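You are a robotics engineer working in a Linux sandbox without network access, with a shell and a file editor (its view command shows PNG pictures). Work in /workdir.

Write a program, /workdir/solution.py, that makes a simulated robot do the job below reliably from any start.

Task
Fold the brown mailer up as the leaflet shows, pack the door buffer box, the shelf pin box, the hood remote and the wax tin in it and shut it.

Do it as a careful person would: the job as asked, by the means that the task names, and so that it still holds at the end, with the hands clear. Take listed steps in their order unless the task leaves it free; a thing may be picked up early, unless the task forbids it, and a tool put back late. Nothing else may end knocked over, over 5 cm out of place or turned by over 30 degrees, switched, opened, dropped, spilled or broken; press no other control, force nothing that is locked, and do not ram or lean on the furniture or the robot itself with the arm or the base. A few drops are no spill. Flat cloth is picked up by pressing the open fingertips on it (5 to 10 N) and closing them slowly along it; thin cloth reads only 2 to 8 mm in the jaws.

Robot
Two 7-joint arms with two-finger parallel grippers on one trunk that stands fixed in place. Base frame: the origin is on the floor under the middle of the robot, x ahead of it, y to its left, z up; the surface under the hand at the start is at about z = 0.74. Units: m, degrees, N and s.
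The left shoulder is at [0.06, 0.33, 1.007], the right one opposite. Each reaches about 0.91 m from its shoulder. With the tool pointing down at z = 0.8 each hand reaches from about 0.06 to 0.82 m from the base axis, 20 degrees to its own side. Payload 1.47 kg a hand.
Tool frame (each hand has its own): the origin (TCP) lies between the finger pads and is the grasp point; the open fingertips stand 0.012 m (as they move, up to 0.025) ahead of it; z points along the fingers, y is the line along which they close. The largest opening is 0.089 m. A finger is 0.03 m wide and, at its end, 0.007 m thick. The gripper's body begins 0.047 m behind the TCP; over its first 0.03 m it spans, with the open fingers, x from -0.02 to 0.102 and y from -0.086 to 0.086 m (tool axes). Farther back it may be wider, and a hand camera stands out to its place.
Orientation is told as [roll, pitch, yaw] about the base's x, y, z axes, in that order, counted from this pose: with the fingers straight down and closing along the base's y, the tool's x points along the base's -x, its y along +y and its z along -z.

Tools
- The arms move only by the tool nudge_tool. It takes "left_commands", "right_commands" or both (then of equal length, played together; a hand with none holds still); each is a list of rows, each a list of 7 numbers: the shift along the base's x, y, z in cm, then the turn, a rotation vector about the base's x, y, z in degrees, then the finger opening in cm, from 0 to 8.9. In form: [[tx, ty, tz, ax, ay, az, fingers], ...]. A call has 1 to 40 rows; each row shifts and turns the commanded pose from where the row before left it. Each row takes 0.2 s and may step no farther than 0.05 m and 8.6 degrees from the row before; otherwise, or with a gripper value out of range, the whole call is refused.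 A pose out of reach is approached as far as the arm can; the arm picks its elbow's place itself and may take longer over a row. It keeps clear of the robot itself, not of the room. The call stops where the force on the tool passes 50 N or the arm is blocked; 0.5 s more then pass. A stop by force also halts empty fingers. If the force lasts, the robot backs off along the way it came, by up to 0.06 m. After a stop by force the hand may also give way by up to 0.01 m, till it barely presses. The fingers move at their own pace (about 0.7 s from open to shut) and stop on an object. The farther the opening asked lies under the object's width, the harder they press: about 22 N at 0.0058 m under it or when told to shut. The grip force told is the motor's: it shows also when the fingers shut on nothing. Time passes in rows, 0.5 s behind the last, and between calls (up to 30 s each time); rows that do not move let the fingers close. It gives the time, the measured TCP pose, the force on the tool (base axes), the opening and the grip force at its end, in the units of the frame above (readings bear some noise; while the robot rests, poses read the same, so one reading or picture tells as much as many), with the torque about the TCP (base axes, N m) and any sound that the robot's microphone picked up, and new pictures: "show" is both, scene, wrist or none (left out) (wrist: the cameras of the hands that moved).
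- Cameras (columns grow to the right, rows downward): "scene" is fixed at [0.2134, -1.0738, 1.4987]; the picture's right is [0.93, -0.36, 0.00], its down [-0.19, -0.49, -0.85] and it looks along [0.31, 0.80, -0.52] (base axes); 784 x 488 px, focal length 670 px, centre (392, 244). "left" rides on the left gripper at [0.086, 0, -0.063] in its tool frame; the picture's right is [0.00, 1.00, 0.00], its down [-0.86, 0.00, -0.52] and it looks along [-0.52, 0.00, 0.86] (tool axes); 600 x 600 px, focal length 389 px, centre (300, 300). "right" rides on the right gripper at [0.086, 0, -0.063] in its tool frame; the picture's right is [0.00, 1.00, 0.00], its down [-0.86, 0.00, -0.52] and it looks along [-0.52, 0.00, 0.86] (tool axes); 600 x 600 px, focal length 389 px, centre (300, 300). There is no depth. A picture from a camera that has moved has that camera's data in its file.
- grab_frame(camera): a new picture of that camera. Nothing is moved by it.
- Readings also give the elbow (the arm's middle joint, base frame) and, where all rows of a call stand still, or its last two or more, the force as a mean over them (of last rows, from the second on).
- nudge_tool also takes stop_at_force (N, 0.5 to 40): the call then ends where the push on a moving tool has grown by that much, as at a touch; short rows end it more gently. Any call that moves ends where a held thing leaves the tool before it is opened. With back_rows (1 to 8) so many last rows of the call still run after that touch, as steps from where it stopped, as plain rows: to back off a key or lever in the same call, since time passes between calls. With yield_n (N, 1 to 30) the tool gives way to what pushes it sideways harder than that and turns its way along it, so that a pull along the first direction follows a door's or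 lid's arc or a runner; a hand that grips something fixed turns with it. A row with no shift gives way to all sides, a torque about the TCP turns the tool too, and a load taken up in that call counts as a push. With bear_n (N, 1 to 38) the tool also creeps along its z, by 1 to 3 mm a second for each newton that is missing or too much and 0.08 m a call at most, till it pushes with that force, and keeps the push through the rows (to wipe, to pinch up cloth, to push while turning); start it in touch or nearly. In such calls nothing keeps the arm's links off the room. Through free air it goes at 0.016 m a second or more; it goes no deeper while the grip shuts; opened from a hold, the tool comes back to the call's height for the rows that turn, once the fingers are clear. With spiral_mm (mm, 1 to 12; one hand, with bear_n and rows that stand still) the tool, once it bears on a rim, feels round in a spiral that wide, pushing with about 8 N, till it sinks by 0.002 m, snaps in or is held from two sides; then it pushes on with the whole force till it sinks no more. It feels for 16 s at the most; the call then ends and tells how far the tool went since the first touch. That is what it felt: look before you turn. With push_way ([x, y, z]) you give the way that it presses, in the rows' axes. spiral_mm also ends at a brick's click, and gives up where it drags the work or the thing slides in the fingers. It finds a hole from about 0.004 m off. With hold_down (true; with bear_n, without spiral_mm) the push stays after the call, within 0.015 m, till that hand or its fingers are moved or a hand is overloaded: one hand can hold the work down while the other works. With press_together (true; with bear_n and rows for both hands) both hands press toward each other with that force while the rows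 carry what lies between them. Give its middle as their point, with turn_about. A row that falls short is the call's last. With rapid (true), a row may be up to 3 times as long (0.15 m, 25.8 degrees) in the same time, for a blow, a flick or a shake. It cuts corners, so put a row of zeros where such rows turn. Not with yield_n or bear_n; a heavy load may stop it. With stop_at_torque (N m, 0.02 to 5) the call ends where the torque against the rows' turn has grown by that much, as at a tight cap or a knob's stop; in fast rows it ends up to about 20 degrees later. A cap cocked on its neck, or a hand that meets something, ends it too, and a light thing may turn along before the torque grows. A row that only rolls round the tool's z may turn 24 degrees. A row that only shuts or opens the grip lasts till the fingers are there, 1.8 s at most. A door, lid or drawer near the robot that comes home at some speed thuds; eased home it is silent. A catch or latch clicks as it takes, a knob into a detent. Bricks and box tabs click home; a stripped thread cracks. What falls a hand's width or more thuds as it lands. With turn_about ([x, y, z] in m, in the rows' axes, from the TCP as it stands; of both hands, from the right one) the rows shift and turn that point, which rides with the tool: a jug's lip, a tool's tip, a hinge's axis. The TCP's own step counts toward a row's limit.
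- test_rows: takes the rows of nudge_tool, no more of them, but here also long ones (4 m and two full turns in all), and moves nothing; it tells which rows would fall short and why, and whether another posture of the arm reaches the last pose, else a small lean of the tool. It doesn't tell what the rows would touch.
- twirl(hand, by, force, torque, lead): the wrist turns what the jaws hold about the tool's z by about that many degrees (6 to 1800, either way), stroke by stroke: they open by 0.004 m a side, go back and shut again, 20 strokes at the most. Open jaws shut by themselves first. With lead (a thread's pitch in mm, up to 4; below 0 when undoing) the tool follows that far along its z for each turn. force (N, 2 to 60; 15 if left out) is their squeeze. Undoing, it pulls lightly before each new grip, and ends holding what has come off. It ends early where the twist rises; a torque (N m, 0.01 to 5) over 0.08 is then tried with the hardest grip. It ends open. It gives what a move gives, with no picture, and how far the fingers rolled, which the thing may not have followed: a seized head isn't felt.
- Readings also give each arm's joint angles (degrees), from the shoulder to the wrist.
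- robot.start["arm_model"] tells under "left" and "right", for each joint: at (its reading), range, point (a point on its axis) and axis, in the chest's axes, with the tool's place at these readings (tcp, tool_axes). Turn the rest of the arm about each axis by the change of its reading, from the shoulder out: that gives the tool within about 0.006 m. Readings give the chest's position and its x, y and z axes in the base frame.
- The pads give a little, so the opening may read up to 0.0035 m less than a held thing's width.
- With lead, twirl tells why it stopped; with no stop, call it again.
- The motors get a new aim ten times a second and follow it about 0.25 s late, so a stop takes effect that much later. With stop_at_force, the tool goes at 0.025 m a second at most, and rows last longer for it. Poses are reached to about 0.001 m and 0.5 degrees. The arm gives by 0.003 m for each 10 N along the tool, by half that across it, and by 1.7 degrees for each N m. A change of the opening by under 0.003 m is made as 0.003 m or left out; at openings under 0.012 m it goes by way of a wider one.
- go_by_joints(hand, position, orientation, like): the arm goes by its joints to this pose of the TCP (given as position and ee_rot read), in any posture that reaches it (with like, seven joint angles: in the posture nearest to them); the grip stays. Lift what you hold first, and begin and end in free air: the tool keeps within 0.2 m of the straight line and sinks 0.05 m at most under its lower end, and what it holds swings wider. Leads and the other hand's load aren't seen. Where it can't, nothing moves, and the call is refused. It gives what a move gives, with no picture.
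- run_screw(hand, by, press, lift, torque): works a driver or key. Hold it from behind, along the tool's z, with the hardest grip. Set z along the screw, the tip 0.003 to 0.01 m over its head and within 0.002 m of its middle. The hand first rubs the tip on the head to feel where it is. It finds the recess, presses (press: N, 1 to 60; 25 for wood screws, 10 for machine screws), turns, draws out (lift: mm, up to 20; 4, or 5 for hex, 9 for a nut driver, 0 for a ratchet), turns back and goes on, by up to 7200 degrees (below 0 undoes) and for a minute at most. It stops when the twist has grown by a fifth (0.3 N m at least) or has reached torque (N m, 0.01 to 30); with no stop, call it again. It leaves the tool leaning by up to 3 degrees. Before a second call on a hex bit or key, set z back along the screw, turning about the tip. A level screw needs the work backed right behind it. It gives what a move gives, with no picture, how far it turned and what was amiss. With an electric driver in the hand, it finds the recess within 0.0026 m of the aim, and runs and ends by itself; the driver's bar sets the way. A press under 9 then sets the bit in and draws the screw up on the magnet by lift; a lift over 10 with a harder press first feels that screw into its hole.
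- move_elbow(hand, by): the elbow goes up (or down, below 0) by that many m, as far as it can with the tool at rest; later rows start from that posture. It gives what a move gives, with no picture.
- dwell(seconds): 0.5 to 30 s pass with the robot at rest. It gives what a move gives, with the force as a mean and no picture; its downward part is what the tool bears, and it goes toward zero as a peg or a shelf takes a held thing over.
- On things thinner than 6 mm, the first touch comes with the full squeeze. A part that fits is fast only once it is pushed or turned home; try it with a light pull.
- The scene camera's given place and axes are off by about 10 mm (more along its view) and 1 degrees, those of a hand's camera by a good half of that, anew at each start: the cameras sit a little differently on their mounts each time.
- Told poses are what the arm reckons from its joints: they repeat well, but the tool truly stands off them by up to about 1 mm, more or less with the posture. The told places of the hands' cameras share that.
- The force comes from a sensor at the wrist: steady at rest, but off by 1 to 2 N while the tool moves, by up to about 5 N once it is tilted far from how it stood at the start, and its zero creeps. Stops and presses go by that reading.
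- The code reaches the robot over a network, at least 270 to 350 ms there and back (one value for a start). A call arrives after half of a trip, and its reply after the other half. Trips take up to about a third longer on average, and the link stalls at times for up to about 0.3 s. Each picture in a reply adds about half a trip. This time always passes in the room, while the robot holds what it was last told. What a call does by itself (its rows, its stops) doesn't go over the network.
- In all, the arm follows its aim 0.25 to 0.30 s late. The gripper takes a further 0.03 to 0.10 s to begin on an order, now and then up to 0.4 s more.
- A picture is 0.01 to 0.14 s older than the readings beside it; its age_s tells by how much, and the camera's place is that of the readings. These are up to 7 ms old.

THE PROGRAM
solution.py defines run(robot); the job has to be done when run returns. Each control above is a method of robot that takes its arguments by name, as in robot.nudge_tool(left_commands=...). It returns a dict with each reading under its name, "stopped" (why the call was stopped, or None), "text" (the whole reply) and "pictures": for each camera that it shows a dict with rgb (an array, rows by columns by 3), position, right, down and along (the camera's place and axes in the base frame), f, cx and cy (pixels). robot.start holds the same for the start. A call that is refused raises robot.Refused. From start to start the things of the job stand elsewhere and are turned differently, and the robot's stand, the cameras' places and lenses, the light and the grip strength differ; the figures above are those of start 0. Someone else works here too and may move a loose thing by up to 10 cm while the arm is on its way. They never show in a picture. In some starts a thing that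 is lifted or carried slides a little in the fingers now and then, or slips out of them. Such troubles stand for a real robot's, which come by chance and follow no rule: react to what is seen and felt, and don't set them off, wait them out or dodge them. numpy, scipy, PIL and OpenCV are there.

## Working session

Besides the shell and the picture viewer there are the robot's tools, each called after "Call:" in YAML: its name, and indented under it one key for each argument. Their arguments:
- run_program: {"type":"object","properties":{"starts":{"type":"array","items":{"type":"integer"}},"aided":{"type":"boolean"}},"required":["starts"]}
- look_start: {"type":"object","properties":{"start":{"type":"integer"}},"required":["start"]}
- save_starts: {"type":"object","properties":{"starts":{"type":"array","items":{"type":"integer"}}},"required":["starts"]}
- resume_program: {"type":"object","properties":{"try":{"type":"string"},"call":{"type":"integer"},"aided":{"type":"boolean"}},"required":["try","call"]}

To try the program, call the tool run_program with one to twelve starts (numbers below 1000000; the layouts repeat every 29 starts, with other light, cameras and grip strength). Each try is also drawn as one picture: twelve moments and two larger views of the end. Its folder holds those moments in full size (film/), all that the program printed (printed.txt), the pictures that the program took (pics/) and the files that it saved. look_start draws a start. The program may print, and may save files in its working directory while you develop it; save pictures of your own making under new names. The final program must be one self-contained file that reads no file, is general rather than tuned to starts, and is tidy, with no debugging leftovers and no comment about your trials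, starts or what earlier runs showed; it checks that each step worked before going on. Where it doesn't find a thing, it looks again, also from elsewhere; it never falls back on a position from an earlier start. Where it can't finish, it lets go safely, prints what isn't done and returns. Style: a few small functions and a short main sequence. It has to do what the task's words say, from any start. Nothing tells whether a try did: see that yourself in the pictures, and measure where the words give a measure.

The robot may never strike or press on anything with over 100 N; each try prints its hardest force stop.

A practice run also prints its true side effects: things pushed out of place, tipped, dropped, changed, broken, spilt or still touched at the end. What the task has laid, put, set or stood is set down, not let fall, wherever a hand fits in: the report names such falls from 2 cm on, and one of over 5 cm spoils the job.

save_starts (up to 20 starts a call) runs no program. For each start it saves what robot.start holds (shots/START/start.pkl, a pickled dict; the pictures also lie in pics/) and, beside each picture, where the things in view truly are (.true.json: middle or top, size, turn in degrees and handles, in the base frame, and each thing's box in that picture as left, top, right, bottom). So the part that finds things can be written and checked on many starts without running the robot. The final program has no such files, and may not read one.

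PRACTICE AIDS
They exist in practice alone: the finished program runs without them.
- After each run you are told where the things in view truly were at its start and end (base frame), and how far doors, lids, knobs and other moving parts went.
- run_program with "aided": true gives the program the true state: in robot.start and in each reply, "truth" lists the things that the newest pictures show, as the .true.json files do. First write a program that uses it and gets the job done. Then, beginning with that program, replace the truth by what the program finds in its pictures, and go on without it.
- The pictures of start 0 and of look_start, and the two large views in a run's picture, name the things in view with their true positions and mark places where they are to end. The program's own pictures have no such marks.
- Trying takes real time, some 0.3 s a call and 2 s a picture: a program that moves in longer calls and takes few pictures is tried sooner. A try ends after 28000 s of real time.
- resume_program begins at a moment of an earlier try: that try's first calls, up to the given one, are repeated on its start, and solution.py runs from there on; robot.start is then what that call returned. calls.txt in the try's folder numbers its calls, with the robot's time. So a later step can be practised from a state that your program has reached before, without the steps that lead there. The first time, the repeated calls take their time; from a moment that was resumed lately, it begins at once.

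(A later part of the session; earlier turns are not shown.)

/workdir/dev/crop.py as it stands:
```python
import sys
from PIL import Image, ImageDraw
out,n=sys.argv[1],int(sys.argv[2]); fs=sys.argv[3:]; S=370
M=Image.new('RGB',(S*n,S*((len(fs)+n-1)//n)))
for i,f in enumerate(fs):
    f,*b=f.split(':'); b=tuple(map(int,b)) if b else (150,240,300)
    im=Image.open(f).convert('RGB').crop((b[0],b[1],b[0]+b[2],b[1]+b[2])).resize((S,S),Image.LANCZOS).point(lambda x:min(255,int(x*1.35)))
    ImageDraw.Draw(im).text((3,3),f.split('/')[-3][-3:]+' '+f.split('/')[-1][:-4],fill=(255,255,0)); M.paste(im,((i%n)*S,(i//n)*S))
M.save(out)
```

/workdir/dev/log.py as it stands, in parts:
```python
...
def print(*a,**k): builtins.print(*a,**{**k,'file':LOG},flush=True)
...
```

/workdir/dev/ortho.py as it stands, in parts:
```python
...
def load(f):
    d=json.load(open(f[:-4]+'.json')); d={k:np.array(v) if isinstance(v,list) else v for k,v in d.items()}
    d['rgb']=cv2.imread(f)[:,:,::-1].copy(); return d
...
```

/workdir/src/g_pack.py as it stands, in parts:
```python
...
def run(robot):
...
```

Call:
run_program:
  starts: [724,725,726,727,728,729,730,731,732,733,734,735]

```text
start 724: the program ran to its end; ended at 1272 s after 494 calls; force stops 0; side effects: none; picture: runs/112_start724/film.png
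truly, at the start (base frame, m): brown mailer middle [0.518, -0.038, 0.741], turned -103.0 degrees; door buffer box middle [0.471, -0.33, 0.748], turned 119.0 degrees; brown mailer inside top [0.522, -0.038, 0.743], turned -103.0 degrees; shelf pin box middle [0.569, 0.278, 0.749], turned -135.0 degrees; hood remote middle [0.811, -0.327, 0.748], turned 10.0 degrees; wax tin middle [0.449, 0.2, 0.749], turned 142.0 degrees; brown mailer left front ear middle [0.459, 0.101, 0.741], turned to -0.0 degrees (shut 90.0, open 0.0); brown mailer left wall top middle [0.556, 0.123, 0.741], turned to 0.0 degrees (shut 90.0, open 0.0); brown mailer left outer wall middle [0.548, 0.089, 0.741], turned to -0.0 degrees (shut 90.0, open 0.0); brown mailer left inner wall middle [0.563, 0.156, 0.741], turned to 0.0 degrees (shut 90.0, open 0.0); brown mailer front wall middle [0.431, -0.017, 0.741], turned to 0.0 degrees (shut 90.0, open 0.0); brown mailer right inner wall middle [0.474, -0.232, 0.741], turned to 0.0 degrees (shut 90.0, open 0.0); brown mailer right wall top middle [0.481, -0.198, 0.741], turned to 0.0 degrees (shut 90.0, open 0.0); brown mailer right front ear middle [0.404, -0.136, 0.741], turned to -0.0 degrees (shut 90.0, open 0.0); brown mailer right outer wall middle [0.489, -0.164, 0.741], turned to -0.0 degrees (shut 90.0, open 0.0); brown mailer left back ear middle [0.633, 0.06, 0.741], turned to 0.0 degrees (shut 90.0, open 0.0)
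truly, at the end (base frame, m): brown mailer right wall top middle [0.489, -0.138, 0.804], turned to 93.1 degrees (shut 90.0, open 0.0); brown mailer left wall top middle [0.494, 0.052, 0.805], turned to 89.8 degrees (shut 90.0, open 0.0); brown mailer right outer wall middle [0.489, -0.142, 0.773], turned to 89.6 degrees (shut 90.0, open 0.0); brown mailer right lid wing middle [0.49, -0.13, 0.779], turned to 89.0 degrees (shut 90.0, open 0.0); brown mailer left outer wall middle [0.494, 0.055, 0.773], turned to 89.6 degrees (shut 90.0, open 0.0); brown mailer left lid wing middle [0.495, 0.044, 0.779], turned to 89.1 degrees (shut 90.0, open 0.0); brown mailer right inner wall middle [0.489, -0.134, 0.773], turned to 86.2 degrees (shut 90.0, open 0.0); brown mailer left inner wall middle [0.494, 0.048, 0.774], turned to 89.6 degrees (shut 90.0, open 0.0); brown mailer lid middle [0.492, -0.043, 0.802], turned to 91.5 degrees (shut 90.0, open 0.0); brown mailer back wall middle [0.55, -0.045, 0.773], turned to 90.8 degrees (shut 90.0, open 0.0); brown mailer front wall middle [0.432, -0.041, 0.773], turned to 89.5 degrees (shut 90.0, open 0.0); brown mailer tuck flap middle [0.435, -0.042, 0.772], turned to 88.1 degrees (shut 90.0, open 0.0)
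truly, parts that move: brown mailer left front ear turns from 90 (shut) to 0 (open) degrees: -0 at the start, -1.6 to 134.6 on the way, 89.5 at the end; brown mailer left wall top turns from 90 (shut) to 0 (open) degrees: 0 at the start, -0.9 to 98.2 on the way, 89.8 at the end; brown mailer left outer wall turns from 90 (shut) to 0 (open) degrees: -0 at the start, -0 to 90.4 on the way, 89.6 at the end; brown mailer left inner wall turns from 90 (shut) to 0 (open) degrees: 0 at the start, 0 to 108.5 on the way, 89.6 at the end; brown mailer front wall turns from 90 (shut) to 0 (open) degrees: 0 at the start, 0 to 135.5 on the way, 89.5 at the end; brown mailer right inner wall turns from 90 (shut) to 0 (open) degrees: 0 at the start, 0 to 108.8 on the way, 86.2 at the end; brown mailer right wall top turns from 90 (shut) to 0 (open) degrees: 0 at the start, -0.6 to 98.7 on the way, 93.1 at the end; brown mailer right front ear turns from 90 (shut) to 0 (open) degrees: -0 at the start, -1.6 to 137.1 on the way, 89.5 at the end
The mailer is folded, packed and shut.

start 725: the program ran to its end; ended at 1186 s after 463 calls; force stops 0; side effects: none; picture: runs/112_start725/film.png
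truly, at the start (base frame, m): brown mailer middle [0.529, -0.102, 0.741], turned -99.0 degrees; door buffer box middle [0.627, -0.422, 0.748], turned -73.0 degrees; brown mailer inside top [0.533, -0.103, 0.743], turned -99.0 degrees; shelf pin box middle [0.659, 0.282, 0.749], turned 52.0 degrees; hood remote middle [0.654, -0.322, 0.748], turned 106.0 degrees; wax tin middle [0.744, 0.078, 0.749], turned 146.0 degrees; brown mailer right inner wall middle [0.496, -0.299, 0.741], turned to 0.0 degrees (shut 90.0, open 0.0); brown mailer right wall top middle [0.502, -0.265, 0.741], turned to 0.0 degrees (shut 90.0, open 0.0); brown mailer right outer wall middle [0.507, -0.231, 0.741], turned to -0.0 degrees (shut 90.0, open 0.0); brown mailer right front ear middle [0.421, -0.207, 0.741], turned to -0.0 degrees (shut 90.0, open 0.0); brown mailer left front ear middle [0.461, 0.032, 0.741], turned to -0.0 degrees (shut 90.0, open 0.0); brown mailer right back ear middle [0.597, -0.237, 0.741], turned to 0.0 degrees (shut 90.0, open 0.0); brown mailer left inner wall middle [0.562, 0.094, 0.741], turned to 0.0 degrees (shut 90.0, open 0.0); brown mailer left wall top middle [0.556, 0.06, 0.741], turned to 0.0 degrees (shut 90.0, open 0.0); brown mailer left outer wall middle [0.55, 0.026, 0.741], turned to -0.0 degrees (shut 90.0, open 0.0); brown mailer front wall middle [0.44, -0.088, 0.741], turned to 0.0 degrees (shut 90.0, open 0.0)
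truly, at the end (base frame, m): brown mailer right wall top middle [0.49, -0.161, 0.804], turned to 93.8 degrees (shut 90.0, open 0.0); brown mailer left wall top middle [0.496, 0.029, 0.804], turned to 94.9 degrees (shut 90.0, open 0.0); brown mailer right outer wall middle [0.49, -0.164, 0.773], turned to 89.6 degrees (shut 90.0, open 0.0); brown mailer right lid wing middle [0.491, -0.153, 0.779], turned to 89.0 degrees (shut 90.0, open 0.0); brown mailer left lid wing middle [0.496, 0.022, 0.779], turned to 88.0 degrees (shut 90.0, open 0.0); brown mailer left outer wall middle [0.496, 0.033, 0.773], turned to 89.6 degrees (shut 90.0, open 0.0); brown mailer right inner wall middle [0.49, -0.157, 0.773], turned to 85.5 degrees (shut 90.0, open 0.0); brown mailer left inner wall middle [0.496, 0.026, 0.773], turned to 85.5 degrees (shut 90.0, open 0.0); brown mailer lid middle [0.493, -0.066, 0.802], turned to 91.3 degrees (shut 90.0, open 0.0); brown mailer back wall middle [0.551, -0.067, 0.773], turned to 91.0 degrees (shut 90.0, open 0.0); brown mailer front wall middle [0.434, -0.064, 0.773], turned to 89.3 degrees (shut 90.0, open 0.0); brown mailer tuck flap middle [0.437, -0.064, 0.772], turned to 88.3 degrees (shut 90.0, open 0.0)
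truly, parts that move: brown mailer right inner wall turns from 90 (shut) to 0 (open) degrees: 0 at the start, 0 to 109.2 on the way, 85.5 at the end; brown mailer right wall top turns from 90 (shut) to 0 (open) degrees: 0 at the start, -0.6 to 98.8 on the way, 93.8 at the end; brown mailer right outer wall turns from 90 (shut) to 0 (open) degrees: -0 at the start, -0.2 to 90.4 on the way, 89.6 at the end; brown mailer right front ear turns from 90 (shut) to 0 (open) degrees: -0 at the start, -1.5 to 138.6 on the way, 89.5 at the end; brown mailer left front ear turns from 90 (shut) to 0 (open) degrees: -0 at the start, -1.5 to 136.3 on the way, 89.5 at the end; brown mailer right back ear turns from 90 (shut) to 0 (open) degrees: 0 at the start, -1 to 134 on the way, 89.5 at the end; brown mailer left inner wall turns from 90 (shut) to 0 (open) degrees: 0 at the start, 0 to 108 on the way, 85.5 at the end; brown mailer left wall top turns from 90 (shut) to 0 (open) degrees: 0 at the start, -0.7 to 98.3 on the way, 94.9 at the end
The mailer is folded, packed and shut.

start 726: the program ran to its end; ended at 1597 s after 595 calls; force stops 0; side effects: none; picture: runs/112_start726/film.png
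truly, at the start (base frame, m): brown mailer middle [0.539, -0.02, 0.741], turned -69.0 degrees; door buffer box middle [0.476, -0.307, 0.748], turned -161.0 degrees; brown mailer inside top [0.543, -0.019, 0.743], turned -69.0 degrees; shelf pin box middle [0.802, 0.246, 0.749], turned -167.0 degrees; hood remote middle [0.716, -0.285, 0.748], turned -38.0 degrees; wax tin middle [0.691, 0.316, 0.749], turned -127.0 degrees; brown mailer left inner wall middle [0.467, 0.165, 0.741], turned to 0.0 degrees (shut 90.0, open 0.0); brown mailer left wall top middle [0.479, 0.133, 0.741], turned to 0.0 degrees (shut 90.0, open 0.0); brown mailer left outer wall middle [0.492, 0.101, 0.741], turned to -0.0 degrees (shut 90.0, open 0.0); brown mailer left front ear middle [0.412, 0.06, 0.741], turned to -0.0 degrees (shut 90.0, open 0.0); brown mailer left back ear middle [0.578, 0.125, 0.741], turned to 0.0 degrees (shut 90.0, open 0.0); brown mailer front wall middle [0.455, -0.053, 0.741], turned to 0.0 degrees (shut 90.0, open 0.0); brown mailer right front ear middle [0.5, -0.166, 0.741], turned to -0.0 degrees (shut 90.0, open 0.0); brown mailer left lid wing middle [0.667, 0.148, 0.741], turned to 0.0 degrees (shut 90.0, open 0.0); brown mailer right outer wall middle [0.587, -0.141, 0.741], turned to -0.0 degrees (shut 90.0, open 0.0); brown mailer right wall top middle [0.599, -0.174, 0.741], turned to 0.0 degrees (shut 90.0, open 0.0)
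truly, at the end (base frame, m): brown mailer right wall top middle [0.487, -0.114, 0.804], turned to 92.9 degrees (shut 90.0, open 0.0); brown mailer left wall top middle [0.47, 0.076, 0.804], turned to 93.2 degrees (shut 90.0, open 0.0); brown mailer right outer wall middle [0.488, -0.117, 0.773], turned to 89.6 degrees (shut 90.0, open 0.0); brown mailer right lid wing middle [0.488, -0.106, 0.779], turned to 89.0 degrees (shut 90.0, open 0.0); brown mailer left outer wall middle [0.469, 0.079, 0.773], turned to 89.6 degrees (shut 90.0, open 0.0); brown mailer left lid wing middle [0.471, 0.068, 0.779], turned to 89.0 degrees (shut 90.0, open 0.0); brown mailer right inner wall middle [0.487, -0.11, 0.773], turned to 86.5 degrees (shut 90.0, open 0.0); brown mailer left inner wall middle [0.47, 0.072, 0.773], turned to 86.2 degrees (shut 90.0, open 0.0); brown mailer lid middle [0.479, -0.019, 0.802], turned to 91.4 degrees (shut 90.0, open 0.0); brown mailer back wall middle [0.537, -0.014, 0.773], turned to 90.9 degrees (shut 90.0, open 0.0); brown mailer front wall middle [0.419, -0.025, 0.773], turned to 89.4 degrees (shut 90.0, open 0.0); brown mailer tuck flap middle [0.422, -0.024, 0.772], turned to 88.2 degrees (shut 90.0, open 0.0)
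truly, parts that move: brown mailer left inner wall turns from 90 (shut) to 0 (open) degrees: 0 at the start, 0 to 107.8 on the way, 86.2 at the end; brown mailer left wall top turns from 90 (shut) to 0 (open) degrees: 0 at the start, -0.1 to 99 on the way, 93.2 at the end; brown mailer left outer wall turns from 90 (shut) to 0 (open) degrees: -0 at the start, -0.1 to 90.4 on the way, 89.6 at the end; brown mailer left front ear turns from 90 (shut) to 0 (open) degrees: -0 at the start, -1.4 to 139 on the way, 89.5 at the end; brown mailer left back ear turns from 90 (shut) to 0 (open) degrees: 0 at the start, -2.4 to 134.6 on the way, 89.5 at the end; brown mailer front wall turns from 90 (shut) to 0 (open) degrees: 0 at the start, 0 to 135.3 on the way, 89.4 at the end; brown mailer right front ear turns from 90 (shut) to 0 (open) degrees: -0 at the start, -1.4 to 135.5 on the way, 89.5 at the end; brown mailer left lid wing turns from 90 (shut) to 0 (open) degrees: 0 at the start, -1.6 to 165.1 on the way, 89 at the end
The mailer is folded, packed and shut.

start 727: the program ran to its end; ended at 1195 s after 476 calls; force stops 0; side effects: none; picture: runs/112_start727/film.png
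truly, at the start (base frame, m): brown mailer middle [0.597, -0.004, 0.741], turned -122.0 degrees; door buffer box middle [0.566, -0.354, 0.748], turned -64.0 degrees; brown mailer inside top [0.601, -0.006, 0.743], turned -122.0 degrees; shelf pin box middle [0.645, 0.301, 0.749], turned -39.0 degrees; hood remote middle [0.758, -0.341, 0.748], turned 136.0 degrees; wax tin middle [0.475, 0.198, 0.749], turned 122.0 degrees; brown mailer right inner wall middle [0.491, -0.172, 0.741], turned to 0.0 degrees (shut 90.0, open 0.0); brown mailer right wall top middle [0.509, -0.143, 0.741], turned to 0.0 degrees (shut 90.0, open 0.0); brown mailer right outer wall middle [0.528, -0.113, 0.741], turned to -0.0 degrees (shut 90.0, open 0.0); brown mailer right front ear middle [0.457, -0.058, 0.741], turned to -0.0 degrees (shut 90.0, open 0.0); brown mailer left front ear middle [0.587, 0.147, 0.741], turned to -0.0 degrees (shut 90.0, open 0.0); brown mailer right back ear middle [0.608, -0.154, 0.741], turned to 0.0 degrees (shut 90.0, open 0.0); brown mailer front wall middle [0.521, 0.045, 0.741], turned to 0.0 degrees (shut 90.0, open 0.0); brown mailer right lid wing middle [0.69, -0.193, 0.741], turned to 0.0 degrees (shut 90.0, open 0.0); brown mailer left outer wall middle [0.667, 0.106, 0.741], turned to -0.0 degrees (shut 90.0, open 0.0); brown mailer left wall top middle [0.686, 0.136, 0.741], turned to 0.0 degrees (shut 90.0, open 0.0)
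truly, at the end (base frame, m): brown mailer left wall top middle [0.493, 0.091, 0.804], turned to 92.8 degrees (shut 90.0, open 0.0); brown mailer right wall top middle [0.49, -0.099, 0.804], turned to 92.9 degrees (shut 90.0, open 0.0); brown mailer left outer wall middle [0.493, 0.095, 0.773], turned to 89.6 degrees (shut 90.0, open 0.0); brown mailer left lid wing middle [0.493, 0.084, 0.779], turned to 89.0 degrees (shut 90.0, open 0.0); brown mailer right outer wall middle [0.49, -0.102, 0.773], turned to 89.6 degrees (shut 90.0, open 0.0); brown mailer right lid wing middle [0.491, -0.091, 0.779], turned to 89.0 degrees (shut 90.0, open 0.0); brown mailer left inner wall middle [0.493, 0.088, 0.773], turned to 86.6 degrees (shut 90.0, open 0.0); brown mailer right inner wall middle [0.49, -0.095, 0.773], turned to 86.5 degrees (shut 90.0, open 0.0); brown mailer lid middle [0.492, -0.004, 0.802], turned to 91.2 degrees (shut 90.0, open 0.0); brown mailer back wall middle [0.55, -0.005, 0.773], turned to 91.1 degrees (shut 90.0, open 0.0); brown mailer front wall middle [0.432, -0.003, 0.773], turned to 89.2 degrees (shut 90.0, open 0.0); brown mailer tuck flap middle [0.435, -0.003, 0.772], turned to 88.4 degrees (shut 90.0, open 0.0)
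truly, parts that move: brown mailer right inner wall turns from 90 (shut) to 0 (open) degrees: 0 at the start, 0 to 108.6 on the way, 86.5 at the end; brown mailer right wall top turns from 90 (shut) to 0 (open) degrees: 0 at the start, -0.6 to 98.9 on the way, 92.9 at the end; brown mailer right outer wall turns from 90 (shut) to 0 (open) degrees: -0 at the start, -0 to 90.4 on the way, 89.6 at the end; brown mailer right front ear turns from 90 (shut) to 0 (open) degrees: -0 at the start, -1.3 to 136.2 on the way, 89.5 at the end; brown mailer left front ear turns from 90 (shut) to 0 (open) degrees: -0 at the start, -1.3 to 137 on the way, 89.5 at the end; brown mailer right back ear turns from 90 (shut) to 0 (open) degrees: 0 at the start, -1.1 to 133.1 on the way, 89.5 at the end; brown mailer front wall turns from 90 (shut) to 0 (open) degrees: 0 at the start, 0 to 135.1 on the way, 89.2 at the end; brown mailer right lid wing turns from 90 (shut) to 0 (open) degrees: 0 at the start, -0.8 to 165.1 on the way, 89 at the end
The mailer is folded, packed and shut.

start 728: the program ran to its end; ended at 1392 s after 521 calls; force stops 0; side effects: none; picture: runs/112_start728/film.png
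truly, at the start (base frame, m): brown mailer middle [0.521, -0.109, 0.741], turned -108.0 degrees; door buffer box middle [0.571, -0.511, 0.748], turned 66.0 degrees; brown mailer inside top [0.525, -0.11, 0.743], turned -108.0 degrees; shelf pin box middle [0.473, 0.131, 0.749], turned -160.0 degrees; hood remote middle [0.781, -0.344, 0.748], turned 83.0 degrees; wax tin middle [0.571, 0.227, 0.749], turned 65.0 degrees; brown mailer left front ear middle [0.473, 0.034, 0.741], turned to -0.0 degrees (shut 90.0, open 0.0); brown mailer left inner wall middle [0.582, 0.081, 0.741], turned to 0.0 degrees (shut 90.0, open 0.0); brown mailer left wall top middle [0.571, 0.048, 0.741], turned to 0.0 degrees (shut 90.0, open 0.0); brown mailer left outer wall middle [0.561, 0.015, 0.741], turned to -0.0 degrees (shut 90.0, open 0.0); brown mailer right inner wall middle [0.46, -0.298, 0.741], turned to 0.0 degrees (shut 90.0, open 0.0); brown mailer right wall top middle [0.471, -0.266, 0.741], turned to 0.0 degrees (shut 90.0, open 0.0); brown mailer right outer wall middle [0.481, -0.232, 0.741], turned to -0.0 degrees (shut 90.0, open 0.0); brown mailer right front ear middle [0.399, -0.197, 0.741], turned to -0.0 degrees (shut 90.0, open 0.0); brown mailer front wall middle [0.435, -0.081, 0.741], turned to 0.0 degrees (shut 90.0, open 0.0); brown mailer right back ear middle [0.569, -0.251, 0.741], turned to 0.0 degrees (shut 90.0, open 0.0)
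truly, at the end (base frame, m): brown mailer left wall top middle [0.496, 0.037, 0.805], turned to 86.8 degrees (shut 90.0, open 0.0); brown mailer right wall top middle [0.488, -0.153, 0.804], turned to 93.2 degrees (shut 90.0, open 0.0); brown mailer left outer wall middle [0.496, 0.041, 0.773], turned to 89.6 degrees (shut 90.0, open 0.0); brown mailer left lid wing middle [0.497, 0.03, 0.779], turned to 89.1 degrees (shut 90.0, open 0.0); brown mailer right outer wall middle [0.487, -0.156, 0.773], turned to 89.6 degrees (shut 90.0, open 0.0); brown mailer right lid wing middle [0.489, -0.145, 0.779], turned to 89.0 degrees (shut 90.0, open 0.0); brown mailer left inner wall middle [0.496, 0.034, 0.774], turned to 92.5 degrees (shut 90.0, open 0.0); brown mailer right inner wall middle [0.488, -0.149, 0.773], turned to 86.2 degrees (shut 90.0, open 0.0); brown mailer lid middle [0.492, -0.058, 0.802], turned to 91.4 degrees (shut 90.0, open 0.0); brown mailer back wall middle [0.55, -0.06, 0.773], turned to 91.0 degrees (shut 90.0, open 0.0); brown mailer front wall middle [0.433, -0.055, 0.773], turned to 89.4 degrees (shut 90.0, open 0.0); brown mailer tuck flap middle [0.436, -0.055, 0.772], turned to 88.2 degrees (shut 90.0, open 0.0)
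truly, parts that move: brown mailer left front ear turns from 90 (shut) to 0 (open) degrees: -0 at the start, -1.4 to 135.2 on the way, 89.5 at the end; brown mailer left inner wall turns from 90 (shut) to 0 (open) degrees: 0 at the start, 0 to 109 on the way, 92.5 at the end; brown mailer left wall top turns from 90 (shut) to 0 (open) degrees: 0 at the start, -0.7 to 98.2 on the way, 86.8 at the end; brown mailer left outer wall turns from 90 (shut) to 0 (open) degrees: -0 at the start, -0.1 to 90.4 on the way, 89.6 at the end; brown mailer right inner wall turns from 90 (shut) to 0 (open) degrees: 0 at the start, 0 to 109.3 on the way, 86.2 at the end; brown mailer right wall top turns from 90 (shut) to 0 (open) degrees: 0 at the start, -0.8 to 99 on the way, 93.2 at the end; brown mailer right outer wall turns from 90 (shut) to 0 (open) degrees: -0 at the start, -0.1 to 90.7 on the way, 89.6 at the end; brown mailer right front ear turns from 90 (shut) to 0 (open) degrees: -0 at the start, -1.4 to 135.7 on the way, 89.5 at the end
The mailer is folded, packed and shut.

start 729: the program ran to its end; ended at 1295 s after 499 calls; force stops 0; side effects: none; picture: runs/112_start729/film.png
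truly, at the start (base frame, m): brown mailer middle [0.612, 0.052, 0.741], turned 57.0 degrees; door buffer box middle [0.513, -0.327, 0.748], turned -156.0 degrees; brown mailer inside top [0.609, 0.054, 0.743], turned 57.0 degrees; shelf pin box middle [0.518, 0.341, 0.749], turned -41.0 degrees; hood remote middle [0.676, -0.352, 0.748], turned 89.0 degrees; wax tin middle [0.8, 0.292, 0.749], turned 24.0 degrees; brown mailer left inner wall middle [0.505, -0.115, 0.741], turned to 0.0 degrees (shut 90.0, open 0.0); brown mailer lid middle [0.461, 0.149, 0.741], turned to -0.0 degrees (shut 90.0, open 0.0); brown mailer tuck flap middle [0.39, 0.195, 0.741], turned to -0.0 degrees (shut 90.0, open 0.0); brown mailer left wall top middle [0.523, -0.087, 0.741], turned to 0.0 degrees (shut 90.0, open 0.0); brown mailer left lid wing middle [0.401, 0.057, 0.741], turned to 0.0 degrees (shut 90.0, open 0.0); brown mailer back wall middle [0.536, 0.101, 0.741], turned to -0.0 degrees (shut 90.0, open 0.0); brown mailer left front ear middle [0.622, -0.098, 0.741], turned to -0.0 degrees (shut 90.0, open 0.0); brown mailer right lid wing middle [0.52, 0.242, 0.741], turned to 0.0 degrees (shut 90.0, open 0.0); brown mailer left outer wall middle [0.542, -0.057, 0.741], turned to -0.0 degrees (shut 90.0, open 0.0); brown mailer left back ear middle [0.472, -0.002, 0.741], turned to 0.0 degrees (shut 90.0, open 0.0)
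truly, at the end (base frame, m): brown mailer right wall top middle [0.487, -0.047, 0.804], turned to 93.0 degrees (shut 90.0, open 0.0); brown mailer left wall top middle [0.487, 0.144, 0.804], turned to 92.0 degrees (shut 90.0, open 0.0); brown mailer right outer wall middle [0.487, -0.05, 0.773], turned to 89.6 degrees (shut 90.0, open 0.0); brown mailer right lid wing middle [0.488, -0.039, 0.779], turned to 89.0 degrees (shut 90.0, open 0.0); brown mailer left outer wall middle [0.487, 0.147, 0.773], turned to 89.6 degrees (shut 90.0, open 0.0); brown mailer left lid wing middle [0.487, 0.136, 0.779], turned to 89.0 degrees (shut 90.0, open 0.0); brown mailer right inner wall middle [0.487, -0.043, 0.773], turned to 86.3 degrees (shut 90.0, open 0.0); brown mailer left inner wall middle [0.487, 0.14, 0.773], turned to 87.3 degrees (shut 90.0, open 0.0); brown mailer lid middle [0.487, 0.049, 0.802], turned to 91.2 degrees (shut 90.0, open 0.0); brown mailer back wall middle [0.545, 0.049, 0.773], turned to 91.1 degrees (shut 90.0, open 0.0); brown mailer front wall middle [0.427, 0.048, 0.773], turned to 89.2 degrees (shut 90.0, open 0.0); brown mailer tuck flap middle [0.43, 0.048, 0.772], turned to 88.4 degrees (shut 90.0, open 0.0)
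truly, parts that move: brown mailer left inner wall turns from 90 (shut) to 0 (open) degrees: 0 at the start, 0 to 107 on the way, 87.3 at the end; brown mailer lid turns from 90 (shut) to 0 (open) degrees: -0 at the start, -3.3 to 91.2 on the way, 91.2 at the end; brown mailer tuck flap turns from 90 (shut) to 0 (open) degrees: -0 at the start, -0 to 112.8 on the way, 88.4 at the end; brown mailer left wall top turns from 90 (shut) to 0 (open) degrees: 0 at the start, -0.9 to 98.3 on the way, 92 at the end; brown mailer left lid wing turns from 90 (shut) to 0 (open) degrees: 0 at the start, 0 to 165.7 on the way, 89 at the end; brown mailer back wall turns from 90 (shut) to 0 (open) degrees: -0 at the start, -0 to 91.2 on the way, 91.1 at the end; brown mailer left front ear turns from 90 (shut) to 0 (open) degrees: -0 at the start, -2.6 to 136.3 on the way, 89.5 at the end; brown mailer right lid wing turns from 90 (shut) to 0 (open) degrees: 0 at the start, -1 to 167.1 on the way, 89 at the end
The mailer is folded, packed and shut.

start 730: the program ran to its end; ended at 1133 s after 444 calls; force stops 0; side effects: none; picture: runs/112_start730/film.png
truly, at the start (base frame, m): brown mailer middle [0.545, -0.095, 0.741], turned -70.0 degrees; door buffer box middle [0.531, -0.394, 0.748], turned 154.0 degrees; brown mailer inside top [0.549, -0.094, 0.743], turned -70.0 degrees; shelf pin box middle [0.601, 0.21, 0.749], turned -32.0 degrees; hood remote middle [0.683, -0.391, 0.748], turned -73.0 degrees; wax tin middle [0.602, 0.342, 0.749], turned -28.0 degrees; brown mailer right inner wall middle [0.614, -0.282, 0.741], turned to 0.0 degrees (shut 90.0, open 0.0); brown mailer right wall top middle [0.602, -0.25, 0.741], turned to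 0.0 degrees (shut 90.0, open 0.0); brown mailer right front ear middle [0.503, -0.239, 0.741], turned to -0.0 degrees (shut 90.0, open 0.0); brown mailer right outer wall middle [0.59, -0.217, 0.741], turned to -0.0 degrees (shut 90.0, open 0.0); brown mailer left inner wall middle [0.477, 0.092, 0.741], turned to 0.0 degrees (shut 90.0, open 0.0); brown mailer left wall top middle [0.489, 0.06, 0.741], turned to 0.0 degrees (shut 90.0, open 0.0); brown mailer right back ear middle [0.671, -0.178, 0.741], turned to 0.0 degrees (shut 90.0, open 0.0); brown mailer left outer wall middle [0.501, 0.027, 0.741], turned to -0.0 degrees (shut 90.0, open 0.0); brown mailer left front ear middle [0.42, -0.012, 0.741], turned to -0.0 degrees (shut 90.0, open 0.0); brown mailer front wall middle [0.461, -0.126, 0.741], turned to 0.0 degrees (shut 90.0, open 0.0)
truly, at the end (base frame, m): brown mailer left wall top middle [0.486, 0.032, 0.805], turned to 88.9 degrees (shut 90.0, open 0.0); brown mailer right wall top middle [0.487, -0.159, 0.804], turned to 93.0 degrees (shut 90.0, open 0.0); brown mailer left outer wall middle [0.486, 0.035, 0.773], turned to 89.6 degrees (shut 90.0, open 0.0); brown mailer left lid wing middle [0.487, 0.024, 0.779], turned to 89.1 degrees (shut 90.0, open 0.0); brown mailer right outer wall middle [0.487, -0.162, 0.773], turned to 89.6 degrees (shut 90.0, open 0.0); brown mailer right lid wing middle [0.488, -0.151, 0.779], turned to 89.0 degrees (shut 90.0, open 0.0); brown mailer left inner wall middle [0.486, 0.028, 0.774], turned to 90.4 degrees (shut 90.0, open 0.0); brown mailer right inner wall middle [0.487, -0.155, 0.773], turned to 86.3 degrees (shut 90.0, open 0.0); brown mailer lid middle [0.487, -0.064, 0.802], turned to 91.2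 degrees (shut 90.0, open 0.0); brown mailer back wall middle [0.545, -0.063, 0.773], turned to 91.1 degrees (shut 90.0, open 0.0); brown mailer front wall middle [0.427, -0.064, 0.773], turned to 89.2 degrees (shut 90.0, open 0.0); brown mailer tuck flap middle [0.43, -0.064, 0.772], turned to 88.4 degrees (shut 90.0, open 0.0)
truly, parts that move: brown mailer right inner wall turns from 90 (shut) to 0 (open) degrees: 0 at the start, 0 to 109 on the way, 86.3 at the end; brown mailer right wall top turns from 90 (shut) to 0 (open) degrees: 0 at the start, -0.5 to 99 on the way, 93 at the end; brown mailer right front ear turns from 90 (shut) to 0 (open) degrees: -0 at the start, -1.4 to 136.1 on the way, 89.5 at the end; brown mailer right outer wall turns from 90 (shut) to 0 (open) degrees: -0 at the start, -0.1 to 90.4 on the way, 89.6 at the end; brown mailer left inner wall turns from 90 (shut) to 0 (open) degrees: 0 at the start, 0 to 108.2 on the way, 90.4 at the end; brown mailer left wall top turns from 90 (shut) to 0 (open) degrees: 0 at the start, -0.7 to 98.2 on the way, 88.9 at the end; brown mailer right back ear turns from 90 (shut) to 0 (open) degrees: 0 at the start, -1.1 to 132.6 on the way, 89.5 at the end; brown mailer left outer wall turns from 90 (shut) to 0 (open) degrees: -0 at the start, -0.1 to 90.4 on the way, 89.6 at the end
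The mailer is folded, packed and shut.

start 731: the program ran to its end; ended at 1176 s after 473 calls; force stops 0; side effects: none; picture: runs/112_start731/film.png
truly, at the start (base frame, m): brown mailer middle [0.532, -0.042, 0.741], turned -75.0 degrees; door buffer box middle [0.696, -0.26, 0.748], turned -138.0 degrees; brown mailer inside top [0.536, -0.041, 0.743], turned -75.0 degrees; shelf pin box middle [0.773, 0.246, 0.749], turned 151.0 degrees; hood remote middle [0.556, -0.349, 0.748], turned -87.0 degrees; wax tin middle [0.585, 0.206, 0.749], turned 22.0 degrees; brown mailer left inner wall middle [0.481, 0.15, 0.741], turned to 0.0 degrees (shut 90.0, open 0.0); brown mailer left wall top middle [0.489, 0.117, 0.741], turned to 0.0 degrees (shut 90.0, open 0.0); brown mailer left outer wall middle [0.498, 0.083, 0.741], turned to -0.0 degrees (shut 90.0, open 0.0); brown mailer left front ear middle [0.415, 0.052, 0.741], turned to -0.0 degrees (shut 90.0, open 0.0); brown mailer right front ear middle [0.477, -0.182, 0.741], turned to -0.0 degrees (shut 90.0, open 0.0); brown mailer left back ear middle [0.587, 0.098, 0.741], turned to 0.0 degrees (shut 90.0, open 0.0); brown mailer front wall middle [0.445, -0.066, 0.741], turned to 0.0 degrees (shut 90.0, open 0.0); brown mailer right outer wall middle [0.565, -0.168, 0.741], turned to -0.0 degrees (shut 90.0, open 0.0); brown mailer right wall top middle [0.574, -0.202, 0.741], turned to 0.0 degrees (shut 90.0, open 0.0); brown mailer right inner wall middle [0.583, -0.235, 0.741], turned to 0.0 degrees (shut 90.0, open 0.0)
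truly, at the end (base frame, m): brown mailer right wall top middle [0.489, -0.144, 0.804], turned to 93.5 degrees (shut 90.0, open 0.0); brown mailer left wall top middle [0.484, 0.046, 0.804], turned to 90.7 degrees (shut 90.0, open 0.0); brown mailer right outer wall middle [0.489, -0.148, 0.773], turned to 89.6 degrees (shut 90.0, open 0.0); brown mailer right lid wing middle [0.49, -0.137, 0.779], turned to 89.0 degrees (shut 90.0, open 0.0); brown mailer left outer wall middle [0.484, 0.049, 0.773], turned to 89.6 degrees (shut 90.0, open 0.0); brown mailer left lid wing middle [0.485, 0.038, 0.779], turned to 89.1 degrees (shut 90.0, open 0.0); brown mailer right inner wall middle [0.489, -0.141, 0.773], turned to 85.8 degrees (shut 90.0, open 0.0); brown mailer left inner wall middle [0.484, 0.042, 0.773], turned to 88.6 degrees (shut 90.0, open 0.0); brown mailer lid middle [0.487, -0.049, 0.802], turned to 91.3 degrees (shut 90.0, open 0.0); brown mailer back wall middle [0.545, -0.048, 0.773], turned to 91.0 degrees (shut 90.0, open 0.0); brown mailer front wall middle [0.427, -0.051, 0.773], turned to 89.3 degrees (shut 90.0, open 0.0); brown mailer tuck flap middle [0.43, -0.051, 0.772], turned to 88.3 degrees (shut 90.0, open 0.0)
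truly, parts that move: brown mailer left inner wall turns from 90 (shut) to 0 (open) degrees: 0 at the start, 0 to 108.8 on the way, 88.6 at the end; brown mailer left wall top turns from 90 (shut) to 0 (open) degrees: 0 at the start, -0.1 to 98.6 on the way, 90.7 at the end; brown mailer left outer wall turns from 90 (shut) to 0 (open) degrees: -0 at the start, -0.1 to 90.4 on the way, 89.6 at the end; brown mailer left front ear turns from 90 (shut) to 0 (open) degrees: -0 at the start, -1.5 to 135.7 on the way, 89.5 at the end; brown mailer right front ear turns from 90 (shut) to 0 (open) degrees: -0 at the start, -1.5 to 137.7 on the way, 89.5 at the end; brown mailer left back ear turns from 90 (shut) to 0 (open) degrees: 0 at the start, -2.5 to 132 on the way, 89.5 at the end; brown mailer front wall turns from 90 (shut) to 0 (open) degrees: 0 at the start, 0 to 135.4 on the way, 89.3 at the end; brown mailer right outer wall turns from 90 (shut) to 0 (open) degrees: -0 at the start, -0 to 90.4 on the way, 89.6 at the end
The mailer is folded, packed and shut.

start 732: the program ran to its end; ended at 1220 s after 456 calls; force stops 0; side effects: none; picture: runs/112_start732/film.png
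truly, at the start (base frame, m): brown mailer middle [0.573, -0.035, 0.741], turned -84.0 degrees; door buffer box middle [0.721, -0.308, 0.748], turned 104.0 degrees; brown mailer inside top [0.577, -0.035, 0.743], turned -84.0 degrees; shelf pin box middle [0.549, 0.44, 0.749], turned -102.0 degrees; hood remote middle [0.485, -0.267, 0.748], turned 22.0 degrees; wax tin middle [0.578, 0.306, 0.749], turned 178.0 degrees; brown mailer left inner wall middle [0.553, 0.163, 0.741], turned to 0.0 degrees (shut 90.0, open 0.0); brown mailer left wall top middle [0.557, 0.129, 0.741], turned to 0.0 degrees (shut 90.0, open 0.0); brown mailer left outer wall middle [0.56, 0.094, 0.741], turned to -0.0 degrees (shut 90.0, open 0.0); brown mailer left front ear middle [0.472, 0.077, 0.741], turned to -0.0 degrees (shut 90.0, open 0.0); brown mailer right front ear middle [0.496, -0.164, 0.741], turned to -0.0 degrees (shut 90.0, open 0.0); brown mailer front wall middle [0.483, -0.044, 0.741], turned to 0.0 degrees (shut 90.0, open 0.0); brown mailer left back ear middle [0.65, 0.094, 0.741], turned to 0.0 degrees (shut 90.0, open 0.0); brown mailer right outer wall middle [0.585, -0.164, 0.741], turned to -0.0 degrees (shut 90.0, open 0.0); brown mailer right wall top middle [0.589, -0.199, 0.741], turned to 0.0 degrees (shut 90.0, open 0.0); brown mailer right inner wall middle [0.592, -0.233, 0.741], turned to 0.0 degrees (shut 90.0, open 0.0)
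truly, at the end (base frame, m): brown mailer right wall top middle [0.486, -0.124, 0.804], turned to 93.1 degrees (shut 90.0, open 0.0); brown mailer left wall top middle [0.489, 0.067, 0.804], turned to 92.0 degrees (shut 90.0, open 0.0); brown mailer right outer wall middle [0.486, -0.127, 0.773], turned to 89.6 degrees (shut 90.0, open 0.0); brown mailer right lid wing middle [0.487, -0.116, 0.779], turned to 89.0 degrees (shut 90.0, open 0.0); brown mailer left outer wall middle [0.489, 0.07, 0.773], turned to 89.6 degrees (shut 90.0, open 0.0); brown mailer left lid wing middle [0.49, 0.059, 0.779], turned to 89.0 degrees (shut 90.0, open 0.0); brown mailer right inner wall middle [0.486, -0.12, 0.773], turned to 86.3 degrees (shut 90.0, open 0.0); brown mailer left inner wall middle [0.489, 0.063, 0.773], turned to 87.3 degrees (shut 90.0, open 0.0); brown mailer lid middle [0.488, -0.029, 0.802], turned to 91.5 degrees (shut 90.0, open 0.0); brown mailer back wall middle [0.546, -0.03, 0.773], turned to 90.8 degrees (shut 90.0, open 0.0); brown mailer front wall middle [0.428, -0.028, 0.773], turned to 89.5 degrees (shut 90.0, open 0.0); brown mailer tuck flap middle [0.431, -0.028, 0.772], turned to 88.1 degrees (shut 90.0, open 0.0)
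truly, parts that move: brown mailer left inner wall turns from 90 (shut) to 0 (open) degrees: 0 at the start, 0 to 108.5 on the way, 87.3 at the end; brown mailer left wall top turns from 90 (shut) to 0 (open) degrees: 0 at the start, -0.1 to 98.3 on the way, 92 at the end; brown mailer left outer wall turns from 90 (shut) to 0 (open) degrees: -0 at the start, -0.1 to 90.4 on the way, 89.6 at the end; brown mailer left front ear turns from 90 (shut) to 0 (open) degrees: -0 at the start, -2.1 to 136.5 on the way, 89.5 at the end; brown mailer right front ear turns from 90 (shut) to 0 (open) degrees: -0 at the start, -2.1 to 137.7 on the way, 89.5 at the end; brown mailer front wall turns from 90 (shut) to 0 (open) degrees: 0 at the start, 0 to 135.8 on the way, 89.5 at the end; brown mailer left back ear turns from 90 (shut) to 0 (open) degrees: 0 at the start, -2.3 to 134 on the way, 89.5 at the end; brown mailer right outer wall turns from 90 (shut) to 0 (open) degrees: -0 at the start, -0.1 to 90.4 on the way, 89.6 at the end
The mailer is folded, packed and shut.

start 733: the program ran to its end; ended at 1317 s after 495 calls; force stops 0; side effects: none; picture: runs/112_start733/film.png
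truly, at the start (base frame, m): brown mailer middle [0.51, 0.035, 0.741], turned -99.0 degrees; door buffer box middle [0.775, -0.165, 0.748], turned 95.0 degrees; brown mailer inside top [0.514, 0.034, 0.743], turned -99.0 degrees; shelf pin box middle [0.487, 0.358, 0.749], turned -75.0 degrees; hood remote middle [0.636, -0.237, 0.748], turned 44.0 degrees; wax tin middle [0.701, 0.195, 0.749], turned -161.0 degrees; brown mailer left wall top middle [0.536, 0.198, 0.741], turned to 0.0 degrees (shut 90.0, open 0.0); brown mailer left front ear middle [0.441, 0.169, 0.741], turned to -0.0 degrees (shut 90.0, open 0.0); brown mailer left outer wall middle [0.53, 0.163, 0.741], turned to -0.0 degrees (shut 90.0, open 0.0); brown mailer left inner wall middle [0.541, 0.232, 0.741], turned to 0.0 degrees (shut 90.0, open 0.0); brown mailer left back ear middle [0.617, 0.141, 0.741], turned to 0.0 degrees (shut 90.0, open 0.0); brown mailer right inner wall middle [0.479, -0.162, 0.741], turned to 0.0 degrees (shut 90.0, open 0.0); brown mailer right wall top middle [0.485, -0.128, 0.741], turned to 0.0 degrees (shut 90.0, open 0.0); brown mailer front wall middle [0.421, 0.049, 0.741], turned to 0.0 degrees (shut 90.0, open 0.0); brown mailer right outer wall middle [0.49, -0.093, 0.741], turned to -0.0 degrees (shut 90.0, open 0.0); brown mailer right front ear middle [0.403, -0.071, 0.741], turned to -0.0 degrees (shut 90.0, open 0.0)
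truly, at the end (base frame, m): brown mailer left wall top middle [0.49, 0.128, 0.805], turned to 86.5 degrees (shut 90.0, open 0.0); brown mailer right wall top middle [0.483, -0.063, 0.804], turned to 93.7 degrees (shut 90.0, open 0.0); brown mailer left outer wall middle [0.49, 0.131, 0.773], turned to 89.6 degrees (shut 90.0, open 0.0); brown mailer left lid wing middle [0.49, 0.12, 0.779], turned to 89.1 degrees (shut 90.0, open 0.0); brown mailer right outer wall middle [0.482, -0.066, 0.773], turned to 89.6 degrees (shut 90.0, open 0.0); brown mailer right lid wing middle [0.484, -0.055, 0.779], turned to 89.0 degrees (shut 90.0, open 0.0); brown mailer left inner wall middle [0.49, 0.124, 0.774], turned to 92.8 degrees (shut 90.0, open 0.0); brown mailer right inner wall middle [0.483, -0.059, 0.773], turned to 85.6 degrees (shut 90.0, open 0.0); brown mailer lid middle [0.487, 0.032, 0.802], turned to 91.3 degrees (shut 90.0, open 0.0); brown mailer back wall middle [0.545, 0.03, 0.773], turned to 91.0 degrees (shut 90.0, open 0.0); brown mailer front wall middle [0.427, 0.035, 0.773], turned to 89.4 degrees (shut 90.0, open 0.0); brown mailer tuck flap middle [0.43, 0.035, 0.772], turned to 88.3 degrees (shut 90.0, open 0.0)
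truly, parts that move: brown mailer left wall top turns from 90 (shut) to 0 (open) degrees: 0 at the start, -0.6 to 98.2 on the way, 86.5 at the end; brown mailer left front ear turns from 90 (shut) to 0 (open) degrees: -0 at the start, -1.3 to 136.3 on the way, 89.5 at the end; brown mailer left outer wall turns from 90 (shut) to 0 (open) degrees: -0 at the start, -0 to 90.4 on the way, 89.6 at the end; brown mailer left inner wall turns from 90 (shut) to 0 (open) degrees: 0 at the start, 0 to 108.9 on the way, 92.8 at the end; brown mailer left back ear turns from 90 (shut) to 0 (open) degrees: 0 at the start, -2.5 to 133 on the way, 89.5 at the end; brown mailer right inner wall turns from 90 (shut) to 0 (open) degrees: 0 at the start, 0 to 109.3 on the way, 85.6 at the end; brown mailer right wall top turns from 90 (shut) to 0 (open) degrees: 0 at the start, -0.1 to 98.3 on the way, 93.7 at the end; brown mailer front wall turns from 90 (shut) to 0 (open) degrees: 0 at the start, 0 to 135.2 on the way, 89.4 at the end
The mailer is folded, packed and shut.

start 734: the program ran to its end; ended at 1198 s after 452 calls; force stops 0; side effects: none; picture: runs/112_start734/film.png
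truly, at the start (base frame, m): brown mailer middle [0.575, 0.005, 0.741], turned -93.0 degrees; door buffer box middle [0.558, -0.285, 0.748], turned -85.0 degrees; brown mailer inside top [0.579, 0.005, 0.743], turned -93.0 degrees; shelf pin box middle [0.52, 0.307, 0.749], turned -121.0 degrees; hood remote middle [0.719, -0.296, 0.748], turned -163.0 degrees; wax tin middle [0.716, 0.243, 0.749], turned 23.0 degrees; brown mailer left front ear middle [0.493, 0.131, 0.741], turned to -0.0 degrees (shut 90.0, open 0.0); brown mailer left inner wall middle [0.587, 0.204, 0.741], turned to 0.0 degrees (shut 90.0, open 0.0); brown mailer left wall top middle [0.585, 0.169, 0.741], turned to 0.0 degrees (shut 90.0, open 0.0); brown mailer left outer wall middle [0.583, 0.135, 0.741], turned to -0.0 degrees (shut 90.0, open 0.0); brown mailer right front ear middle [0.479, -0.111, 0.741], turned to -0.0 degrees (shut 90.0, open 0.0); brown mailer right inner wall middle [0.564, -0.194, 0.741], turned to 0.0 degrees (shut 90.0, open 0.0); brown mailer right wall top middle [0.566, -0.16, 0.741], turned to 0.0 degrees (shut 90.0, open 0.0); brown mailer left back ear middle [0.671, 0.121, 0.741], turned to 0.0 degrees (shut 90.0, open 0.0); brown mailer front wall middle [0.485, 0.01, 0.741], turned to 0.0 degrees (shut 90.0, open 0.0); brown mailer right outer wall middle [0.568, -0.125, 0.741], turned to -0.0 degrees (shut 90.0, open 0.0)
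truly, at the end (base frame, m): brown mailer left wall top middle [0.518, 0.093, 0.804], turned to 93.2 degrees (shut 90.0, open 0.0); brown mailer right wall top middle [0.514, -0.097, 0.804], turned to 93.3 degrees (shut 90.0, open 0.0); brown mailer left outer wall middle [0.518, 0.097, 0.773], turned to 89.6 degrees (shut 90.0, open 0.0); brown mailer left lid wing middle [0.518, 0.086, 0.779], turned to 89.0 degrees (shut 90.0, open 0.0); brown mailer right outer wall middle [0.514, -0.1, 0.773], turned to 89.6 degrees (shut 90.0, open 0.0); brown mailer right lid wing middle [0.515, -0.089, 0.779], turned to 89.0 degrees (shut 90.0, open 0.0); brown mailer left inner wall middle [0.517, 0.09, 0.773], turned to 86.1 degrees (shut 90.0, open 0.0); brown mailer right inner wall middle [0.514, -0.093, 0.773], turned to 86.1 degrees (shut 90.0, open 0.0); brown mailer lid middle [0.516, -0.002, 0.802], turned to 91.5 degrees (shut 90.0, open 0.0); brown mailer back wall middle [0.574, -0.003, 0.773], turned to 90.8 degrees (shut 90.0, open 0.0); brown mailer front wall middle [0.456, -0.001, 0.773], turned to 89.5 degrees (shut 90.0, open 0.0); brown mailer tuck flap middle [0.459, -0.001, 0.772], turned to 88.1 degrees (shut 90.0, open 0.0)
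truly, parts that move: brown mailer left front ear turns from 90 (shut) to 0 (open) degrees: -0 at the start, -2.6 to 137.2 on the way, 89.5 at the end; brown mailer left inner wall turns from 90 (shut) to 0 (open) degrees: 0 at the start, 0 to 108.2 on the way, 86.1 at the end; brown mailer left wall top turns from 90 (shut) to 0 (open) degrees: 0 at the start, -0.1 to 99 on the way, 93.2 at the end; brown mailer left outer wall turns from 90 (shut) to 0 (open) degrees: -0 at the start, -0.2 to 90.4 on the way, 89.6 at the end; brown mailer right front ear turns from 90 (shut) to 0 (open) degrees: -0 at the start, -2.6 to 137 on the way, 89.5 at the end; brown mailer right inner wall turns from 90 (shut) to 0 (open) degrees: 0 at the start, 0 to 109.6 on the way, 86.1 at the end; brown mailer right wall top turns from 90 (shut) to 0 (open) degrees: 0 at the start, -0.7 to 98.2 on the way, 93.3 at the end; brown mailer left back ear turns from 90 (shut) to 0 (open) degrees: 0 at the start, -2.2 to 134.2 on the way, 89.5 at the end
The mailer is folded, packed and shut.

start 735: the program ran to its end; ended at 1242 s after 473 calls; force stops 0; side effects: none; picture: runs/112_start735/film.png
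truly, at the start (base frame, m): brown mailer middle [0.609, -0.166, 0.741], turned -96.0 degrees; door buffer box middle [0.773, -0.427, 0.748], turned 162.0 degrees; brown mailer inside top [0.613, -0.167, 0.743], turned -96.0 degrees; shelf pin box middle [0.7, 0.092, 0.749], turned 55.0 degrees; hood remote middle [0.563, -0.466, 0.748], turned 114.0 degrees; wax tin middle [0.597, 0.164, 0.749], turned -174.0 degrees; brown mailer right front ear middle [0.508, -0.278, 0.741], turned to -0.0 degrees (shut 90.0, open 0.0); brown mailer right wall top middle [0.592, -0.33, 0.741], turned to 0.0 degrees (shut 90.0, open 0.0); brown mailer right outer wall middle [0.596, -0.296, 0.741], turned to -0.0 degrees (shut 90.0, open 0.0); brown mailer right inner wall middle [0.589, -0.364, 0.741], turned to 0.0 degrees (shut 90.0, open 0.0); brown mailer front wall middle [0.519, -0.157, 0.741], turned to 0.0 degrees (shut 90.0, open 0.0); brown mailer right back ear middle [0.685, -0.296, 0.741], turned to 0.0 degrees (shut 90.0, open 0.0); brown mailer left front ear middle [0.533, -0.037, 0.741], turned to -0.0 degrees (shut 90.0, open 0.0); brown mailer back wall middle [0.699, -0.176, 0.741], turned to -0.0 degrees (shut 90.0, open 0.0); brown mailer left outer wall middle [0.622, -0.037, 0.741], turned to -0.0 degrees (shut 90.0, open 0.0); brown mailer right lid wing middle [0.777, -0.295, 0.741], turned to 0.0 degrees (shut 90.0, open 0.0)
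truly, at the end (base frame, m): brown mailer right wall top middle [0.55, -0.195, 0.804], turned to 93.1 degrees (shut 90.0, open 0.0); brown mailer left wall top middle [0.546, -0.005, 0.805], turned to 89.0 degrees (shut 90.0, open 0.0); brown mailer right outer wall middle [0.55, -0.199, 0.773], turned to 89.6 degrees (shut 90.0, open 0.0); brown mailer right lid wing middle [0.551, -0.188, 0.779], turned to 89.0 degrees (shut 90.0, open 0.0); brown mailer left outer wall middle [0.546, -0.002, 0.773], turned to 89.6 degrees (shut 90.0, open 0.0); brown mailer left lid wing middle [0.547, -0.013, 0.779], turned to 89.1 degrees (shut 90.0, open 0.0); brown mailer right inner wall middle [0.55, -0.192, 0.773], turned to 86.3 degrees (shut 90.0, open 0.0); brown mailer left inner wall middle [0.546, -0.009, 0.774], turned to 90.3 degrees (shut 90.0, open 0.0); brown mailer lid middle [0.548, -0.1, 0.802], turned to 91.5 degrees (shut 90.0, open 0.0); brown mailer back wall middle [0.606, -0.099, 0.773], turned to 90.8 degrees (shut 90.0, open 0.0); brown mailer front wall middle [0.489, -0.102, 0.773], turned to 89.5 degrees (shut 90.0, open 0.0); brown mailer tuck flap middle [0.492, -0.101, 0.772], turned to 88.1 degrees (shut 90.0, open 0.0)
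truly, parts that move: brown mailer right front ear turns from 90 (shut) to 0 (open) degrees: -0 at the start, -1.3 to 136.5 on the way, 89.5 at the end; brown mailer right wall top turns from 90 (shut) to 0 (open) degrees: 0 at the start, -0.5 to 98.6 on the way, 93.1 at the end; brown mailer right outer wall turns from 90 (shut) to 0 (open) degrees: -0 at the start, -0 to 90.4 on the way, 89.6 at the end; brown mailer right inner wall turns from 90 (shut) to 0 (open) degrees: 0 at the start, 0 to 109 on the way, 86.3 at the end; brown mailer front wall turns from 90 (shut) to 0 (open) degrees: 0 at the start, 0 to 135.1 on the way, 89.5 at the end; brown mailer right back ear turns from 90 (shut) to 0 (open) degrees: 0 at the start, -1 to 132.1 on the way, 89.5 at the end; brown mailer left front ear turns from 90 (shut) to 0 (open) degrees: -0 at the start, -1.3 to 135.6 on the way, 89.5 at the end; brown mailer back wall turns from 90 (shut) to 0 (open) degrees: -0 at the start, -0 to 90.8 on the way, 90.8 at the end
The mailer is folded, packed and shut.
```

```bash
cd /workdir && cat > dev/last.py <<'EOF'
import glob,json,sys,subprocess
fs=[];ends=[]
for d in sorted(glob.glob(f'/workdir/runs/{sys.argv[1]}_start*')):
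    c=[p for p in sorted(glob.glob(d+'/pics/*.json')) if '/000_' not in p and (j:=json.load(open(p)))['right'][1]>0.95 and 1.06<j['position'][2]<1.085]
    fs.append(c[-1][:-5]+'.png:150:0:300'); print(d[-3:],len(c),c[-1][-14:],len(glob.glob(d+'/pics/*.png')))
subprocess.run(['python3','dev/crop.py','/tmp/m.png','4',*fs])
EOF
python3 dev/last.py 112; ls runs/112_start726/film; grep -il "thud\|left the tool" runs/112_*/calls.txt; head -5 runs/112_start726/calls.txt; cat runs/112_start726/printed.txt
```

```text
724 5 /516_left.json 90
725 5 /489_left.json 84
726 5 /617_left.json 117
727 5 /499_left.json 83
728 5 /548_left.json 103
729 5 /526_left.json 90
730 5 /469_left.json 79
731 5 /498_left.json 85
732 5 /480_left.json 82
733 5 /520_left.json 89
734 5 /477_left.json 79
735 5 /495_left.json 86
00_0s.png
01_57s.png
02_86s.png
03_202s.png
04_289s.png
05_360s.png
06_512s.png
07_659s.png
08_916s.png
09_1254s.png
10_1395s.png
11_1597s.png
1 1.0 s nudge_tool
2 3.1 s go_by_joints
3 4.2 s nudge_tool
4 6.0 s go_by_joints
5 7.3 s nudge_tool
The mailer is folded, packed and shut.
```

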